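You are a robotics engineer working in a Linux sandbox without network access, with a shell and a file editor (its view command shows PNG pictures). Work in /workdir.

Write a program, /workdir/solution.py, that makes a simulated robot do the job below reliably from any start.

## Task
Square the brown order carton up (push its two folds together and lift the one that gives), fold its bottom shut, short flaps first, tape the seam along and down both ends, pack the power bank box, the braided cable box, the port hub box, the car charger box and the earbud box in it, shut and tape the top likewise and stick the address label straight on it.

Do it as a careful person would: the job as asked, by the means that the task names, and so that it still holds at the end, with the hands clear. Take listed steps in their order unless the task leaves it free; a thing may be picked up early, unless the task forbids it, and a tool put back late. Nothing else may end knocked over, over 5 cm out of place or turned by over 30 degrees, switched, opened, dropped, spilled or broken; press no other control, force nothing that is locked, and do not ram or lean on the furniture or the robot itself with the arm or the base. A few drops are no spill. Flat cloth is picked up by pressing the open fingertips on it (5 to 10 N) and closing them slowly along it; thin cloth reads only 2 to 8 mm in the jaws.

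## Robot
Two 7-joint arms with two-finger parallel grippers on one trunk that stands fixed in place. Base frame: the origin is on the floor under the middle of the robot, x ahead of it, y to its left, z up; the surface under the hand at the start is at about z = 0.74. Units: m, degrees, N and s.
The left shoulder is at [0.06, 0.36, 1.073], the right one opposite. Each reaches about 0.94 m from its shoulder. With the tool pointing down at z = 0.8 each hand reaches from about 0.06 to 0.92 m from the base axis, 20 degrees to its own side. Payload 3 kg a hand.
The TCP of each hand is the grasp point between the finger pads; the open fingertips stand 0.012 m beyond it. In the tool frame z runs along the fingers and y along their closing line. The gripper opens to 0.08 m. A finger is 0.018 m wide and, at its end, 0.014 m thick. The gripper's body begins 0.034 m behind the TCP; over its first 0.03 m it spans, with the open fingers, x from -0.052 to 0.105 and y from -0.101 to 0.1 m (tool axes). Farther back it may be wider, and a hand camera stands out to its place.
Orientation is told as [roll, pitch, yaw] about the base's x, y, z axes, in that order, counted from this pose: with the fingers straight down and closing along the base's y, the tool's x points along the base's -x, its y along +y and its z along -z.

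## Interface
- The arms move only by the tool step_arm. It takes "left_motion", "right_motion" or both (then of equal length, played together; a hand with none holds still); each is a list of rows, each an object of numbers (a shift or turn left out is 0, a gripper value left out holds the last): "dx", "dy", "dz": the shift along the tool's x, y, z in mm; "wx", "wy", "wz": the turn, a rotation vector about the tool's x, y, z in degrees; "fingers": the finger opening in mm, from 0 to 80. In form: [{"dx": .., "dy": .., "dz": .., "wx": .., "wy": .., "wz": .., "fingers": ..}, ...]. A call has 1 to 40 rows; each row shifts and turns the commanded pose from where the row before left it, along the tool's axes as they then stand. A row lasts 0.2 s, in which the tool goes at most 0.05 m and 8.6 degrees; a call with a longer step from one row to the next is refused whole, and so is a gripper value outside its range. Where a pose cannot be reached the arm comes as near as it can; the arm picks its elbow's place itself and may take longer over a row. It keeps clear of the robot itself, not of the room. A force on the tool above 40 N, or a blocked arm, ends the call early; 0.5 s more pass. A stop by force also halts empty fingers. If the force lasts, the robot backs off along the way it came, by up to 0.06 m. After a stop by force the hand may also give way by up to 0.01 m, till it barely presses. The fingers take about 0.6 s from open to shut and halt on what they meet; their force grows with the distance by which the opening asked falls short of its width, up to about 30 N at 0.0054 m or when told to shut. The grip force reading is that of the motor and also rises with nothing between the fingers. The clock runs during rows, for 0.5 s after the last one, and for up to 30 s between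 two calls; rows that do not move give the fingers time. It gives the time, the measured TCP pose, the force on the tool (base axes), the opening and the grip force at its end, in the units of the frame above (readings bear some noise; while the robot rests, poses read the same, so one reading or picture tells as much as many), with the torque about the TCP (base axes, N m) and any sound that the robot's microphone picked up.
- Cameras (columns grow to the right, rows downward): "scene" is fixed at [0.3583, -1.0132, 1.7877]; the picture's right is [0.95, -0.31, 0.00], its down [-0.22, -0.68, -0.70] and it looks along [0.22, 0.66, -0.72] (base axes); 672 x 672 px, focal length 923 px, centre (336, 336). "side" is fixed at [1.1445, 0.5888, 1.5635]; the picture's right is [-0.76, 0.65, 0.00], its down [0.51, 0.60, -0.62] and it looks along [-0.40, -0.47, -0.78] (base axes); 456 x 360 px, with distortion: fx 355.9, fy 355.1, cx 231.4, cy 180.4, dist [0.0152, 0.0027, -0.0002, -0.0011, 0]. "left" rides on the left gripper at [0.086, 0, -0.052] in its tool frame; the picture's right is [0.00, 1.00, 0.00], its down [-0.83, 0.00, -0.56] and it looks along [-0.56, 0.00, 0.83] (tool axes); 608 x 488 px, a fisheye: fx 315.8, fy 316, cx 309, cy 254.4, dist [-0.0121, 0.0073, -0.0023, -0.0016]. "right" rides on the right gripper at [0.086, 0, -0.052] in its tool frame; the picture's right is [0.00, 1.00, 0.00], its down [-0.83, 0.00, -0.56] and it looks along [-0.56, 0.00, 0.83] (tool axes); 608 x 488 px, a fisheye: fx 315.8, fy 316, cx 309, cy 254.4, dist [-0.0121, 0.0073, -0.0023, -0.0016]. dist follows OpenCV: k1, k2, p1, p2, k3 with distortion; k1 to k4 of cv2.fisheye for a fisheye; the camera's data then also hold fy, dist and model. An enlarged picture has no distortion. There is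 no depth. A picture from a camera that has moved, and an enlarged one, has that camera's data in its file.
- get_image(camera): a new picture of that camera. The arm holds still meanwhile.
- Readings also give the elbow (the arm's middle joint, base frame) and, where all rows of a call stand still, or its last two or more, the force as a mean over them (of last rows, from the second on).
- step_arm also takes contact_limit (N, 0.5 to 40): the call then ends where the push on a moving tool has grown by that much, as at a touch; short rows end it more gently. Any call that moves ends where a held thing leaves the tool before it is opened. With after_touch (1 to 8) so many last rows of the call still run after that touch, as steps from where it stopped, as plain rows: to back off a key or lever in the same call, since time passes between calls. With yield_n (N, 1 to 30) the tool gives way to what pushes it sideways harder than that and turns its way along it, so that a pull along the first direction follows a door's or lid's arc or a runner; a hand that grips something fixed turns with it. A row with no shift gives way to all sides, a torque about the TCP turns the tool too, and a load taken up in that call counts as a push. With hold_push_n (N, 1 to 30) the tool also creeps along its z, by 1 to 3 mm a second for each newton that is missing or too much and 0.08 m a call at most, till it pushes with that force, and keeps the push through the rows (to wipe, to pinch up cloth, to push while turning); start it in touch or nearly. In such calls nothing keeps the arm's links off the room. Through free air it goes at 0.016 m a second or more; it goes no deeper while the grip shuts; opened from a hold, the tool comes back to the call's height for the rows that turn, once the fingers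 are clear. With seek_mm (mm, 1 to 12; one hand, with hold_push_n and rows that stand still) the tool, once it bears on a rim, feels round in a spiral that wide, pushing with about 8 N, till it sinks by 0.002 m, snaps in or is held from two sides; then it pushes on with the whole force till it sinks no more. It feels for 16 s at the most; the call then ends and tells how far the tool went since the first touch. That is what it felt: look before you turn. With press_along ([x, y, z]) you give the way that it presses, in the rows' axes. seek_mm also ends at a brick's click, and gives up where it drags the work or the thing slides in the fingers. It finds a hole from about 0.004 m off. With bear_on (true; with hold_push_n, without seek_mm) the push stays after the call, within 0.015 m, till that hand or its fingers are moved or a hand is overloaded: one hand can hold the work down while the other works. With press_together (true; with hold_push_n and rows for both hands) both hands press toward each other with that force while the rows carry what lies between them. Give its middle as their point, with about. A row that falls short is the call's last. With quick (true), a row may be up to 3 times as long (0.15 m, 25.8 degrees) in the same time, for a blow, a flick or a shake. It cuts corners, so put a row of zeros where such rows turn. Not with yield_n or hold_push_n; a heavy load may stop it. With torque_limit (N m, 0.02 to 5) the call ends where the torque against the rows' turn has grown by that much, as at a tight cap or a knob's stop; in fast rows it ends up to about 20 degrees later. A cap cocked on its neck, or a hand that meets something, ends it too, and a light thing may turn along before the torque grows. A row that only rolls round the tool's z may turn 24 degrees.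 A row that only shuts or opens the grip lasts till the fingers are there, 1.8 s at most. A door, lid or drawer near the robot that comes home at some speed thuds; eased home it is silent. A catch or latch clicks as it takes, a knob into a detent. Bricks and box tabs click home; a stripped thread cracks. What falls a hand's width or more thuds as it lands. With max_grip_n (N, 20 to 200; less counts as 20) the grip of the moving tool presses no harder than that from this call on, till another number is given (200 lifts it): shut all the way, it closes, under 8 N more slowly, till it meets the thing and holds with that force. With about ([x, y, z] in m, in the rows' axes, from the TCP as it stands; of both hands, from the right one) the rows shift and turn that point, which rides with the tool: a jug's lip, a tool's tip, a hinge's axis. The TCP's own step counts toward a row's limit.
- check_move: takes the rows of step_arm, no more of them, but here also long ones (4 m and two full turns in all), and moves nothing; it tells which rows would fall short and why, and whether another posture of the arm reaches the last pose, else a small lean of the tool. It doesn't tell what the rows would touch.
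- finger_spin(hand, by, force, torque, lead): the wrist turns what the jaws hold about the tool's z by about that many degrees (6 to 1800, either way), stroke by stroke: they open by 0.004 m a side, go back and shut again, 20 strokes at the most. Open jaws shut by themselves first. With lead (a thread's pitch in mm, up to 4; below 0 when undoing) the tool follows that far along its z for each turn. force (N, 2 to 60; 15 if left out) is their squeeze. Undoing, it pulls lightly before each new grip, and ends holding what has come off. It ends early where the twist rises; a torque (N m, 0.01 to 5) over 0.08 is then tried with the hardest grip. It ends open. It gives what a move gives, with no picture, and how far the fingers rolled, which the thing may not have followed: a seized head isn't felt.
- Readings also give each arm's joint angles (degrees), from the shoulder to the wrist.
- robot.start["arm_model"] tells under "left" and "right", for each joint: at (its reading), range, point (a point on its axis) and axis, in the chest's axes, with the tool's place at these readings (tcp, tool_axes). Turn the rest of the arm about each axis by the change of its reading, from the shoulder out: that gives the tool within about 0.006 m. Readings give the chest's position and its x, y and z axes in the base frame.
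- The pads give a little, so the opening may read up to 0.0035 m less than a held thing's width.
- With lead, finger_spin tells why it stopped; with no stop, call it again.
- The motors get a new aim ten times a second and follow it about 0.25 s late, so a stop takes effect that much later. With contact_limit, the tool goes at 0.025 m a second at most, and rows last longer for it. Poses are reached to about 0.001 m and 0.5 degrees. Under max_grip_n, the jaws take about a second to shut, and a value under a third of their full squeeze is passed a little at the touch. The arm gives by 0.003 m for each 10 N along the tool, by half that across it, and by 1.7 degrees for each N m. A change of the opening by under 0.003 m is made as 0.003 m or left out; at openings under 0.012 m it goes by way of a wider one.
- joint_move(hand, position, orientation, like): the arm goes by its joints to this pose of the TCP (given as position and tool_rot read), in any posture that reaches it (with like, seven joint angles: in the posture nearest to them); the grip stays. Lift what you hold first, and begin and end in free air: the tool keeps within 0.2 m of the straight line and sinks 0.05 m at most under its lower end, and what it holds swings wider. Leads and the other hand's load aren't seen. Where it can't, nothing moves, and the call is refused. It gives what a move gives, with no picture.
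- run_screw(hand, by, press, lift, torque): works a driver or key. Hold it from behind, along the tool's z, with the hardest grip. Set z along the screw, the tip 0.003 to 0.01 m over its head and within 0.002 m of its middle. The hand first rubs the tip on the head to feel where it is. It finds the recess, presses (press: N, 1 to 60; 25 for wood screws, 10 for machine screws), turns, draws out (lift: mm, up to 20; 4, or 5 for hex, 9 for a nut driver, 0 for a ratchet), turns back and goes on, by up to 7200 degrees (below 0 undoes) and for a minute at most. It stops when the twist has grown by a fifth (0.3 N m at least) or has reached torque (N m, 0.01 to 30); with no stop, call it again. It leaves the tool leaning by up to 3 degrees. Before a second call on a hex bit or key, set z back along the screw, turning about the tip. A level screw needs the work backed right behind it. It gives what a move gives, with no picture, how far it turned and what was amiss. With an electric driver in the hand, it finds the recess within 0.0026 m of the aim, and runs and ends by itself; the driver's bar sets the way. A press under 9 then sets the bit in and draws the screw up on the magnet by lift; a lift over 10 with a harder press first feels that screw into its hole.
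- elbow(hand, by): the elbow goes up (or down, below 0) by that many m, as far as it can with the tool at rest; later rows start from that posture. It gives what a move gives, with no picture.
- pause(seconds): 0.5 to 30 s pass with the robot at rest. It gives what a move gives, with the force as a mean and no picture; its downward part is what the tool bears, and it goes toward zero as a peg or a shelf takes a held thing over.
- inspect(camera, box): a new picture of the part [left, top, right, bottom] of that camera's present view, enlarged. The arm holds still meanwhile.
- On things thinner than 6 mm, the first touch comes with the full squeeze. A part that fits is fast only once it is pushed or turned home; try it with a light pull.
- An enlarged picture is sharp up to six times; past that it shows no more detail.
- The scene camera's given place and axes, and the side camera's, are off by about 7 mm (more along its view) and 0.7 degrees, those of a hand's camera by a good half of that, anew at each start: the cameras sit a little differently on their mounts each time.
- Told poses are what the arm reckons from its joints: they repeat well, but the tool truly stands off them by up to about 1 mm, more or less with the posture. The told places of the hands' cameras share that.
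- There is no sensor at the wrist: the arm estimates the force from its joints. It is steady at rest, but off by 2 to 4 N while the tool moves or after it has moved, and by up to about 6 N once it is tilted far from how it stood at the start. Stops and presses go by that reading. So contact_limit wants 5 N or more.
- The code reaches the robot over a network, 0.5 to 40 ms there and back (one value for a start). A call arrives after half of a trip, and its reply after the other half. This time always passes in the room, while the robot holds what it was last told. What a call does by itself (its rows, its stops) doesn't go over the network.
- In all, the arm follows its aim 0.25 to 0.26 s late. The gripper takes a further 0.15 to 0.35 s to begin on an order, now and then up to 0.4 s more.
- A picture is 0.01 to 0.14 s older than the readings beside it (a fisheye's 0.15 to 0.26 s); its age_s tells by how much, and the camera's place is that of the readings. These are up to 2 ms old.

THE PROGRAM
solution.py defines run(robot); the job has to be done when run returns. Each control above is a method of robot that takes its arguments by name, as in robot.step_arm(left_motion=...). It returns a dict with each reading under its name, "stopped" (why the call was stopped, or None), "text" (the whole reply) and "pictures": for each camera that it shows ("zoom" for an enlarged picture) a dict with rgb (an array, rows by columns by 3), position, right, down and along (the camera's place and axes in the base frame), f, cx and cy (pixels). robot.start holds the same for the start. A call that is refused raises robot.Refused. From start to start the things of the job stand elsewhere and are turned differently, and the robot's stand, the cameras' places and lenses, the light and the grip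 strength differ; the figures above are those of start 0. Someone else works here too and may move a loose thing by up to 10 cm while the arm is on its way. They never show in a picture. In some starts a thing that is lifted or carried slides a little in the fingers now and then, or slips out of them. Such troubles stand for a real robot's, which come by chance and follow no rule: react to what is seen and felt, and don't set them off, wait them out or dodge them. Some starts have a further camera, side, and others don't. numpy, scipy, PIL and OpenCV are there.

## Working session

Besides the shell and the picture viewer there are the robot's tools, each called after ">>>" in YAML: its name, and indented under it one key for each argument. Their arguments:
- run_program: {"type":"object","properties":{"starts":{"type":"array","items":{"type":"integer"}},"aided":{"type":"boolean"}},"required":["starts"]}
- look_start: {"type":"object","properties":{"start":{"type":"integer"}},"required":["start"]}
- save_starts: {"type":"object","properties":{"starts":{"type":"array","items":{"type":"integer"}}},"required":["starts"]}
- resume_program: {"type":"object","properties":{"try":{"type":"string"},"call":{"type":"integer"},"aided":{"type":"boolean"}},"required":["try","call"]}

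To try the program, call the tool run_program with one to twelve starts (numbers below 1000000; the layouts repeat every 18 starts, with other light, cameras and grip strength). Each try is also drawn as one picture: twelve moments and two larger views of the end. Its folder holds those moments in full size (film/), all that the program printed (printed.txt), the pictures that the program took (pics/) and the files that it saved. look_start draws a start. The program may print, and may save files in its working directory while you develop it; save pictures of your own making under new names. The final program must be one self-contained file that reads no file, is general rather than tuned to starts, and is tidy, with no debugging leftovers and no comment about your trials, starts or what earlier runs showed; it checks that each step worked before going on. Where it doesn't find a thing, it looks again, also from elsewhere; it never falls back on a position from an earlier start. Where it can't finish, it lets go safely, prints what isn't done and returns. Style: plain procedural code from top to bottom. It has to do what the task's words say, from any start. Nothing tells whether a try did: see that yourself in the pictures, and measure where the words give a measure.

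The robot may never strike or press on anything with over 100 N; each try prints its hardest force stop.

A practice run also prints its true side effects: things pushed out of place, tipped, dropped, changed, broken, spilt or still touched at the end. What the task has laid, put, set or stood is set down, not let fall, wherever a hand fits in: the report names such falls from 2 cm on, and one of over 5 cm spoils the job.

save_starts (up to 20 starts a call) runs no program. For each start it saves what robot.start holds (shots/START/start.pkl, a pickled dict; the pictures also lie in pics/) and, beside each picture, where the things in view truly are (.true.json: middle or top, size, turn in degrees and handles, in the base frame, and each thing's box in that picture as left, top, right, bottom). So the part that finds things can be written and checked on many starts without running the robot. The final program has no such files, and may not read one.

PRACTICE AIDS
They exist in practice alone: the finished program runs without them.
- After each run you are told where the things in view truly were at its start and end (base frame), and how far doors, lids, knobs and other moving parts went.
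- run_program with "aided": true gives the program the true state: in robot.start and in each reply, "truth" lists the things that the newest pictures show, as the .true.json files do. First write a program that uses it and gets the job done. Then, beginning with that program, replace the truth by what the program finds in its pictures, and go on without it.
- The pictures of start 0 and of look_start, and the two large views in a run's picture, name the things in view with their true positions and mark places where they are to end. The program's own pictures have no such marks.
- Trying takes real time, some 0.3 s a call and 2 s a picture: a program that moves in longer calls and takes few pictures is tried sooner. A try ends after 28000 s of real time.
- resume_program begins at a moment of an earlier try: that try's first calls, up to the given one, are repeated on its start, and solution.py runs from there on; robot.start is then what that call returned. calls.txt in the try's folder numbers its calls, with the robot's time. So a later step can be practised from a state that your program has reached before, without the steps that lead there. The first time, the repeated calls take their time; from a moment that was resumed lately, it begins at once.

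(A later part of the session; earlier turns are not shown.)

```bash
cd /workdir; cat src/e_pack.py src/f_label.py src/g_run.py; cat dev/tail.py dev/e1.py dev/n.sh dev/l.sh
```

```text
# ---------------------------------------------------------------- turning the carton over

def clamp_targets(carton, z, over, lean, squeeze):
    """Both hands' targets on the long walls of the carton, turned over by this angle between them."""
    pair = []
    for side in (1, -1):
        out = way(carton, 0, side)
        axes = turn(way(carton, 0, 1), over) @ down(carton, (0, side), (0, side * lean))
        clear = WIDTH / 2 + BOARD - squeeze + 0.009 * abs(out @ axes[:, 0])
        pair.append((at(carton, 0, 0, z) + clear * out - TIP * axes[:, 2], axes, 80))
    return pair


def turn_over(carton):
    """Take the carton between both hands, turn it over and set it down on its taped bottom."""
    low, squeeze = RIM_ON_FLAPS - DEPTH + 0.022, 0.006
    start = clamp_targets(carton, low, 0, 45, -0.02)
    move(above(start[0], 0.16), above(start[1], 0.16))
    move(*start, step=0.03)
    settle()
    move(*clamp_targets(carton, low, 0, 45, squeeze), step=0.005)
    near = np.array([0.62, 0.0, -15.0])
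    path = [(carton, low + 0.03, 0, 45), (near, 0.96, 0, 60), (near, 0.96, 0, 75)]
    path += [(near, 0.96, over, 90) for over in range(0, 181, 20)]
    path += [(near, 0.96, 180, 105), (PACK, 0.86, 180, 114)]
    move_both([clamp_targets(*point, squeeze) for point in path], step=0.015, angle=6)
    move(*clamp_targets(PACK, RIM_ON_BOTTOM - 0.023, 180, 114, squeeze), step=0.005)
    move(*clamp_targets(PACK, RIM_ON_BOTTOM - 0.023, 180, 114, -0.03), step=0.01)
    move([raised("left", 0.12), (at(PACK, 0, 0.22, 1.02), down(PACK, (-1, 0)))],
         [raised("right", 0.12), (at(PACK, 0, -0.22, 1.02), down(PACK, (-1, 0)))])
    state["carton"] = PACK


def stand_open():
    """Stand the carton on its bottom and bend its top flaps out of the hands' way."""
    turn_over(state["carton"])
    see_carton(RIM_ON_BOTTOM, UPRIGHT)
    bend_flaps(splay_long_flaps, RIM_ON_BOTTOM, UPRIGHT, SPLAYED)
    bend_flaps(splay_near_flap, RIM_ON_BOTTOM, SPLAYED, OPEN)


# ---------------------------------------------------------------- packing

FLOOR = TABLE + 0.007  # the inside of the bottom
ROOM = 0.02  # inside the carton the hand can go this far from the middle toward an end
CARRY = 0.99
# Each box's name, colour and size, the hand on its side, its place along the carton, the level that it is
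# laid on, and how far from the middle it is then pushed. The first three lie side by side across the bottom.
BOXES = [("power bank box", "yellow", (0.135, 0.058, 0.036), "left", -ROOM, 0, -0.071),
         ("braided cable box", "green", (0.14, 0.05, 0.026), "left", ROOM, 0, 0.078),
         ("port hub box", "white", (0.1, 0.052, 0.028), "right", ROOM, 0, 0.027),
         ("car charger box", "red", (0.088, 0.045, 0.036), "left", -0.018, -0.002, 0),
         ("earbud box", "blue", (0.075, 0.056, 0.038), "left", -0.013, 0.034, 0)]


def least_lean(hand, position, pose, camera, leans):
    """The first of these leans, against the pose's heading, with which the hand gets to a position and just above."""
    for lean in leans:
        if all(in_reach(hand, position + z * UP, down(pose, camera, (-lean, 0))) for z in (0, 0.07)):
            break
    return lean


def box_faces(colour, size, level=TABLE):
    """The model of a box that lies at this level. Of the white one only the top stands out."""
    top = level + size[2]
    return lambda box: prism(box, oblong(*size[:2]), level if colour in HUES else top, top)


def grip_pose(hand, box):
    """The box's flat pose with the one of its two headings that suits the hand."""
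    return np.array([box[0], box[1], wrap(box[2] - 30 * side_of(hand), 180) + 30 * side_of(hand)])


def roomy_spot(hand, box):
    """The nearest flat pose of a box at which the hand clears the carton, the gun and the label feeder."""
    if hand == "left":
        return np.clip(box, [0.56, state["carton"][1] + 0.265, -180], [0.895, 0.55, 180])
    goal = np.clip(grip_pose(hand, box), [0.85, -0.3, -180], [0.895, state["carton"][1] - 0.24, 180])
    while crowded(goal, -0.06, 0.02):
        goal[1] += 0.004
    return goal


def drag_box(hand, box, size, goal):
    """Slide a box along the table under the shut fingertips."""
    def touch(pose):
        camera, top = (0, side_of(hand)), at(pose, 0, 0, TABLE + size[2]) + nearer
        lean = least_lean(hand, top + [0.02, 0, 0.014], BASE, camera, range(0, 31, 5))
        axes = down(BASE, camera, (-lean, 0))
        return top - TIP * axes[:, 2] + 0.014 * np.array([min(lean / 10, 1), 0, sin(lean)]) + 0.002 * UP, axes, 0

    along = way(box, 1, 0)
    nearer = -along * along[0] * np.clip(box[0] - 0.88, 0, 0.3 * size[0])
    move_one(hand, (np.array([min(box[0], 0.76), box[1], CARRY]), *touch(box)[1:]))
    drag(hand, touch(box), touch(goal), 6)


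def box_grip(hand, box, size):
    """The target for a grip across a box's width, and the lean of the wrist in it."""
    position = at(box, 0, 0, TABLE + max(0.018, size[2] - 0.011))
    lean = least_lean(hand, position, grip_pose(hand, box), (1, 0), range(15, 41, 5))
    return (position, down(grip_pose(hand, box), (1, 0), (-lean, 0))), lean


def take_box(hand, name, colour, size):
    """Find a box, grip it and lift it; tell the lean of the wrist and the height of the grip."""
    def hover(pose):
        position, axes = box_grip(hand, pose, size)[0]
        return position + way(grip_pose(hand, pose), -0.01, 0, 0.115), axes, 80

    thing = name, colour, box_faces(colour, size)
    box = search(hand, *thing)
    for _ in range(2):
        if np.linalg.norm((roomy_spot(hand, box) - box)[:2]) > 0.011:
            drag_box(hand, box, size, roomy_spot(hand, box))
            see_carton(RIM_ON_BOTTOM, OPEN)
            box = search(hand, *thing)
    box = close_in(hand, box, hover, *thing)
    target, lean = box_grip(hand, box, size)
    move_one(hand, above(target, 0.05, size[1] * 1000 + 18))
    settle(hand)
    if move_one(hand, target, step=0.005, touch=8):
        raise Failed("the fingers landed on something")
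    grip(hand, size[1], "the " + name)
    clear = np.array([min(box[0], 0.78), box[1] + side_of(hand) * 0.05, 0.92])
    move_one(hand, [raised(hand, 0.06), (clear, None), (clear + 0.07 * UP, None)], step=0.025)
    return lean, target[0][2] - TABLE


def inside(hand, u, z, lean, tip=0.0):
    """The target inside the carton for a hand that closes along its length, tipped by tip toward the far end."""
    carton, side = state["carton"], side_of(hand)
    w = side * (0.063 * sin(lean) - 0.0265 * cos(lean))
    return at(carton, u, w, z), turn(way(carton, 0, 1), tip) @ down(carton, (0, side), (0, -side * lean))


def lay_box(hand, u, z, jaws, lean):
    """Lower the held box until it rests, with the hand at about this height, and let go."""
    for tries_left in (2, 1, 0):
        see_carton(RIM_ON_BOTTOM, OPEN, hands=[other for other in HANDS if other != hand])
        move_one(hand, [inside(hand, u, CARRY, lean), inside(hand, u, CARRY - 0.04, lean)], step=0.025)
        settle(hand)
        for target, step in ((inside(hand, u, z + 0.01, lean), 0.005), (inside(hand, u, z - 0.008, lean), 0.002)):
            if move_one(hand, target, step=step, touch=8):
                break
        state["dev"]("gap", tool(hand)[0][2] - z)
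        if tool(hand)[0][2] < z + 0.02 or not tries_left:
            break
        aside = at(state["carton"], 0, 0.25 * side_of(hand), CARRY)
        move_one(hand, [raised(hand, CARRY - tool(hand)[0][2]), (aside, None)], step=0.02)
    move_one(hand, (None, None, jaws))
    call("pause", seconds=0.5)
    move_one(hand, [raised(hand, 0.035), inside(hand, 0, CARRY, lean)], step=0.025)


def push_box(start, face, top):
    """Get behind a box and push it with the back of a finger until its side has gone from start to face."""
    end, lean, z = np.sign(face), 20, top + 0.001
    behind, jaws = end * np.clip(end * start - 0.022, -0.034, ROOM), np.clip(end * face - ROOM - 0.014, 0, 0.04)
    tip = 14 * end if behind * end < 0 else 0
    move(left=[(*inside("left", behind, height, lean, tip), 0) for height in (CARRY, z + 0.06)])
    move(left=inside("left", behind, z, lean, tip), step=0.008)
    move(left=inside("left", face - end * (jaws + 0.014), z, lean), step=0.008, angle=3)
    move(left=[(None, None, mm) for mm in np.linspace(0, jaws * 2000, 6)])
    call("pause", seconds=0.5)
    move(left=[inside("left", 0, z + 0.02, lean), inside("left", 0, CARRY, lean)], step=0.025)


def push_box_near(start, face, top):
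    """Push a box toward the near end, while a finger of the right hand keeps the carton from sliding along."""
    carton = state["carton"]
    axes = down(carton, (0, -1), (0, -60))
    stop = at(carton, -LENGTH / 2 - 0.06, -WIDTH / 2 + 0.008, TABLE + 0.05) - TIP * axes[:, 2]
    aside = stop + way(carton, -0.02, -0.08, 0.04), axes, 80
    move(right=[above(aside, 0.08), aside])
    move(right=(stop, axes), step=0.02)
    try:
        push_box(start, face, top)
    finally:
        move(right=[aside, above(aside, 0.08)])


def see_packed(colour, size, level):
    """Look into the carton; tell how far along it the box lies, or None if it is not there."""
    carton, colour = state["carton"], colour if colour in HUES else "pale"
    move(left=(at(carton, 0, -0.02, 1.03), down(carton, (0, 1)), 80))
    view, = look("left")
    grid = np.array([[at(carton, u, w, level + size[2]) for u in np.arange(-0.128, 0.13, 0.004)]
                     for w in np.arange(-0.084, 0.085, 0.004)])
    seen = grid[sample(likeness(view, colour), project(view, grid)) > 0.55]
    if len(seen) * 0.004 ** 2 < 0.3 * size[0] * size[1]:
        return None
    box, _ = fit_thing([view], colour, box_faces(colour, size, level), [*np.median(seen, 0)[:2], carton[2] + 90],
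                       count=8, reaches=(8, 5, 3))
    return local(carton, at(box, 0, 0, 0))[0]


def pack_box(name, colour, size, hand, u, level, face):
    """Put a box into the carton, and push it out of the next one's way."""
    level, found, end = FLOOR + level, None, np.sign(face)
    for _ in range(6):
        try:
            if found is None:
                lean, height = take_box(hand, name, colour, size)
                lay_box(hand, u, level + height, size[1] * 1000 + 12, lean)
            elif face < 0:
                push_box_near(found + size[1] / 2, face, level + size[2])
            else:
                push_box(found - size[1] / 2, face, level + size[2])
        except Failed:
            back_off()
        see_carton(RIM_ON_BOTTOM, OPEN)
        found = see_packed(colour, size, level)
        state["dev"]("found", found)
        if found is not None and (not face or end * found - size[1] / 2 > end * face - 0.008):
            return go_home("left")
    raise Failed("the %s is not in its place in the carton" % name)


def pack_boxes():
    for box in BOXES:
        pack_box(*box)


def slide_carton(carton):
    """Take the carton by its two short flaps and slide it to the place of work."""
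    def targets(pose, z, out):
        return ((at(pose, -LENGTH / 2 - 0.002 - out, 0.02, z), down(pose, (0, 1))),
                (at(pose, LENGTH / 2 - 0.012 + out, -0.04, z), down(pose, (0, -1), (-12, -22))))

    z = RIM_ON_BOTTOM + 0.066
    start = targets(carton, z, 0.027)
    move(above(start[0], 0.07, 80), above(start[1], 0.07, 80))
    move(above(start[0], -0.015), start[1], step=0.02)
    move(*targets(carton, z, 0), step=0.01)
    fingers(left=0, right=0)
    move_both([targets(carton + (WORK - carton) * part, z + 0.002, 0) for part in (0.25, 0.5, 0.75, 1)], step=0.01)
    fingers(left=60, right=30)
    move(raised("left", 0.07), raised("right", 0.07))
    state["carton"] = WORK


def shut_top():
    slide_carton(state["carton"])
    loose = (-8, -38, -13, -30)
    see_carton(RIM_ON_BOTTOM, loose)
    shut_and_tape(RIM_ON_BOTTOM, loose)


# ---------------------------------------------------------------- the label

LID = RIM_ON_BOTTOM + 0.004


def at_label_end(label, level, u, z, jaws, lean):
    """The target with the lower fingertip this far along and above the near end of a label at this level."""
    axes = down(label, (0, -1), (-lean, 0))
    across = way(label, cos(lean), 0, sin(lean))
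    return at(label, u - 0.057, 0, level + z) + 0.002 * axes[:, 2] + across * jaws / 2000, axes, jaws


def peel_label():
    """Get a finger under the label's free end, bend that end up, pinch it and peel the label off the feeder."""
    def end(pose, u, z, jaws=50):
        return at_label_end(pose, FEEDER_TOP, u, z, jaws, 30)

    label = close_in("right", search("right", *LABEL), lambda pose: above(end(pose, -0.016, 0), 0.13, 80), *LABEL)
    move(right=above(end(label, -0.016, 0), 0.03))
    settle("right")
    move(right=[end(label, -0.016, 0), end(label, -0.003, 0)], step=0.005)
    bending = [(0, 0), (0.0005, 0.006), (0.002, 0.012), (0.005, 0.018), (0.009, 0.025), (0.015, 0.031)]
    move(right=[end(label, *point) for point in bending], step=0.003)
    move(right=[end(label, 0.018, 0.035, jaws) for jaws in (*range(45, 0, -5), 0, 0, 0)], step=0.003)
    move(right=[end(label, 0.025, 0.05, 0), end(label, 0.06, 0.13, 0)], step=0.005)
    move(right=raised("right", 0.07), step=0.02)


def lay_label(goal):
    """Let the label's hanging end touch the lid, roll the rest down after it and let go."""
    def end(u, z, jaws=0):
        return at_label_end(goal, LID, u, z, jaws, 40)

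    move(right=end(0.05, 0.14), step=0.02)
    move(right=end(0.05, 0.105), step=0.005)
    move(right=[end(0.045, 0.09), end(0.03, 0.07), end(0.02, 0.05), end(0.014, 0.031)], step=0.003)
    move(right=[end(0.014, 0.031, jaws) for jaws in (*range(5, 30, 5), 30, 30, 30)], step=0.003)
    move(right=end(-0.01, 0.035, 30), step=0.003)
    move(right=end(-0.03, 0.09, 30), step=0.01)


def see_label(goal):
    """The flat pose of the label on the lid, or None."""
    move(right=(at(goal, 0, 0, 1.03), down(goal, (0, -1)), 80))
    views = look("right")
    label = locate(views, "white", lambda pose: label_faces(pose, LID), goal[2] + np.arange(-90, 90, 6))
    return label if label is not None and np.linalg.norm(label[:2] - goal[:2]) < 0.08 else None


def press_label(label):
    """Dab the label down all over with the two fingertips."""
    axes, level = down(label, (0, -1)), LID + TIP
    move(right=(at(label, 0, 0, level + 0.01), axes, 0))
    level += 0.01 - press("right", -UP, 5, 0.025)
    for jaws in (0, 36, 72):
        for w in (0, -0.025, 0.025):
            spot_on = at(label, 0, w, level), axes, jaws
            move(right=[raised("right", 0.012), above(spot_on, 0.008), above(spot_on, 0.008), above(spot_on, 0.008),
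                        above(spot_on, -0.003), above(spot_on, -0.003)], step=0.01)
    move(right=raised("right", 0.1))


def stick_label():
    goal = shifted(state["carton"], 0, 0.045)
    peel_label()
    state["dev"]("label")
    lay_label(goal)
    label = see_label(goal)
    if label is None:
        raise Failed("the label is not on the lid")
    press_label(label)
    label = see_label(goal)
    go_home()
    if label is None or abs(label[2] - goal[2]) > 8:
        raise Failed("the label does not sit straight")


# ---------------------------------------------------------------- the job

STEPS = [("squaring the carton up", square_up), ("shutting and taping its bottom", shut_bottom),
         ("turning it over", stand_open), ("packing the boxes", pack_boxes),
         ("shutting and taping its top", shut_top), ("sticking the label on", stick_label)]


def run(robot):
    state.update(robot=robot, reading=robot.start, aim={})
    settle()
    for count, (_, step) in enumerate(STEPS):
        try:
            step()
        except Failed as trouble:
            print("Not done: %s. The reason: %s." % (", ".join(name for name, _ in STEPS[count:]), trouble))
            with suppress(Failed):
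                back_off()
            return
    print("The carton is packed, taped and labelled.")

# ================= dev
import os, sys, time, json, pickle
np.set_printoptions(precision=3,suppress=True,linewidth=200)
_log=open('log.txt','a',buffering=1)
def log(*a): print(*a,file=_log)
def note(*a): log('>',state.get('n'),*a)
def truth(): return state.setdefault('T',{})
def tp(t): return np.array([*t['centre'][:2],t['yaw']])
def ang():
    o={}
    for n,t in state.get('Tn',{}).items():
        if 'now' in t: o[n.split()[3][0]+n.split()[4][0].upper()]=round(t['now'])
    return ' '.join(f'{k}={v}' for k,v in sorted(o.items()) if v and k not in('bW','rW'))
_call=call
def call(name,**k):
    state['n']=state.get('n',0)+1
    r=_call(name,**k)
    if 'truth' in r:
        t=r['truth']; t=t.get('things',t) if isinstance(t,dict) else t
        if name=='get_image' and state.get('last')=='get_image': state['Tn'].update({x['name']:x for x in t})
        else: state['Tn']={x['name']:x for x in t}
        truth().update(state['Tn'])
    state['last']=name
    if 'left_position' in r and name not in('get_image','inspect'):
        f=sys._getframe(1)
        while f.f_code.co_name in('move','_move','move_both','move_one','fingers','call'): f=f.f_back
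        hs=[h for h in HANDS if h+'_motion' in k or k.get('hand')==h]
        s=f"#{state['n']} {f.f_code.co_name[:12]}:{f.f_lineno} t{r['t']:.0f} "
        for h in HANDS:
            F=r[h+'_ft_force']
            if h in hs or np.linalg.norm(F)>6:
                s+=f"{h[0].upper()}({F[0]:.0f},{F[1]:.0f},{F[2]:.0f})w{r[h+'_width']*1000:.1f} "
                if h in hs: s+=f"{np.round(r[h+'_position'],3)} q{[int(x) for x in r[h+'_joint angles']]} "
        ex=[l for l in r['text'].split('\n') if l and not l.startswith(('left_','right_','t:','chest')) and 'joints allow' not in l and 'stops so far' not in l]
        ex=[l.split('(the readings')[0].split('; the commanded')[0].replace('the force on the tool ','').replace('stopped in ','') for l in ex]
        log(s+ang(),*( ['!'+str(ex)[:300]] if ex else []))
    return r
def pic(c): return call('get_image',camera=c)['pictures'][c]
def zoomat(c,P,half=.1):
    sys.path.insert(0,'/workdir/dev'); import cam
    k=state.setdefault('cams',{}).get(c)
    if c in HANDS or k is None: k=pic(c)
    state['cams'][c]=k
    u,v=cam.project(k,P); d=k['f']*half/np.linalg.norm(np.array(P)-k['position']); H,W=k['rgb'].shape[:2]
    return call('inspect',camera=c,box=[int(max(0,u-d)),int(max(0,v-d)),int(min(W,u+d)),int(min(H,v+d))])
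_Finit=Failed.__init__
def _fi(self,*a): _Finit(self,*a); note('FAILED',str(a[0])[:130])
Failed.__init__=_fi
def shares(): return [round(float(f[1]),2) for f in state['fits']]
def err(p,t,per=180):
    e=(np.array(p[:3])-t)*[1000,1000,1]; e[2]=wrap(e[2],per); return np.round(e,1)
def ck(tag=''):
    C=state.setdefault('ck',{}); C[state['n']]={k:state[k] for k in('flaps','label','mount','grey','carton','aim','roller','tilt','handle','rolled') if k in state}; C[state['n']]['aim']=dict(state['aim']); C[state['n']]['tag']=tag
    pickle.dump(C,open('ck.pkl','wb'))
_see=see_carton
def see_carton(rim,*g,**k):
    r=_see(rim,*g,**k); Tn=state.get('Tn',{}); c=state['carton']; e=''; t=None
    if rim>.9 and 'brown order carton inside' in Tn: t=Tn['brown order carton inside']; t=np.array([*t['top'][:2],t['yaw']]); e=err(c,t)
    elif 'brown order carton' in Tn: t=tp(Tn['brown order carton']); t[2]=wrap(t[2]+15,180)-15; t=shifted(t,-.002,.091); e=err(c,t)
    note('see',c,'err',e,round(r),state['flaps'].round(),max(shares()),ang()); ck((rim,g,t,ang())); return r
_fl=find_lying
def find_lying(g):
    r=_fl(g); t=truth().get('brown order carton'); note('lying',r[0],round(r[1],1),'err',t and err(r[0],tp(t)),shares(),ang()); ck('lying'); return r
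_mm=measure_mounts
def measure_mounts(v,f):
    r=_mm(v,f); t=truth().get('brown order carton')
    note('mounts',round(r[1],2),*[np.r_[m[:3]*1000,np.degrees(m[3:])].round(1) for m in r[0].values()],t and err(state['fits'],tp(t))); return r
_loc=locate
def locate(views,colour,model,*h):
    p=_loc(views,colour,model,*h); n={'yellow':'power bank box','green':'braided cable box','blue':'earbud box','red':'car charger box','white':'port hub box'}[colour]
    if h: n='red tape gun' if colour=='red' else 'address label'
    t=truth().get(n); e=''
    if t and p is not None: t=tp(t); t=shifted(t,-.0442,-.0172) if 'gun' in n else t+[0,0,90] if 'label' in n else t; e=err(p,t)
    note(n.split()[-2 if 'box' in n else -1],p,'err',e,shares()); return p
_sh=see_handle
def see_handle():
    r=_sh(); t=state.get('Tn',{}).get('red tape gun'); note('handle',r*[1000,1],shares(),round(state['reading']['right_gripper_force']),t and (t['centre'],t['tilt'])); return r
_sp=see_packed
def see_packed(colour,size,level):
    r=_sp(colour,size,level); Tn=state.get('Tn',{})
    note('inside',{k.split()[-2]:(local(state['carton'],t['centre'])*1000-[0,0,FLOOR*1000]).round().astype(int).tolist()+[round(wrap(t['yaw']-state['carton'][2]-90,180)),t['tilt']] for k,t in Tn.items() if k.endswith(' box') and abs(t['centre'][1]-state['carton'][1])<.1}); return r
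def dev(what,*a):
    if what in('gun','label'): look('right'); note(what,'w',opening('right'),state['reading']['right_gripper_force'],truth().get('red tape gun' if what=='gun' else 'address label'))
    else: note(what,*[round(x,4) if isinstance(x,float) else x for x in a])
state['dev']=dev
_run=run
def resume(robot,run_,n):
    state.update(robot=robot,reading=robot.start,n=n); C=pickle.load(open(f'/workdir/runs/{run_}/ck.pkl','rb'))
    state.update(C[max(k for k in C if k<=n)]); state['aim']={}; settle()
def run(robot):
    try: main(robot)
    except Failed: pic('scene')
    except Exception:
        import traceback; note(traceback.format_exc())
def ends(rim):
    c=state['carton']; go_home()
    move(left=(at(c,-.2,0,rim+.12),down(c,(-1,0),(0,0)),80)); call('pause',seconds=.5); zoomat('left',at(c,-.13,0,rim-.04),.09); go_home('left')
    move(right=(at(c,.17,0,rim+.1),down(c,(1,0),(-20,0)),80)); call('pause',seconds=.5); zoomat('right',at(c,.13,0,rim-.04),.09); go_home('right')
def main(robot):
    _run(robot); pic('scene')
# usage: n.sh RUNPREFIX [grep pattern] [width]: notes of each run
for d in /workdir/runs/$1*; do echo "== $(basename $d)"; grep -E "${2:-^>}" $d/log.txt | sed -E "s/ q\[[-0-9, ]*\]//g; s/\[ +/[/g; s/ +\]/]/g; s/  +/ /g; s/ [bflr]B=90//g; s/ lW=88//; s/\b0\.([0-9])/.\1/g" | cut -c1-${3:-170}; done
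# usage: l.sh RUN FROM TO [width]: log lines
awk -v a=$2 -v b=$3 '{n=($1==">")?$2:substr($1,2)} n+0>=a && n+0<=b' /workdir/runs/$1/log.txt | sed -E "s/ q\[[-0-9, ]*\]//g; s/\[ +/[/g; s/ +\]/]/g; s/  +/ /g; s/ [bflr]B=90//g; s/ lW=88//; s/\b0\.([0-9])/.\1/g; s/!\[.stops so far[^']*'(\]|, )//" | cut -c1-${4:-150}
```

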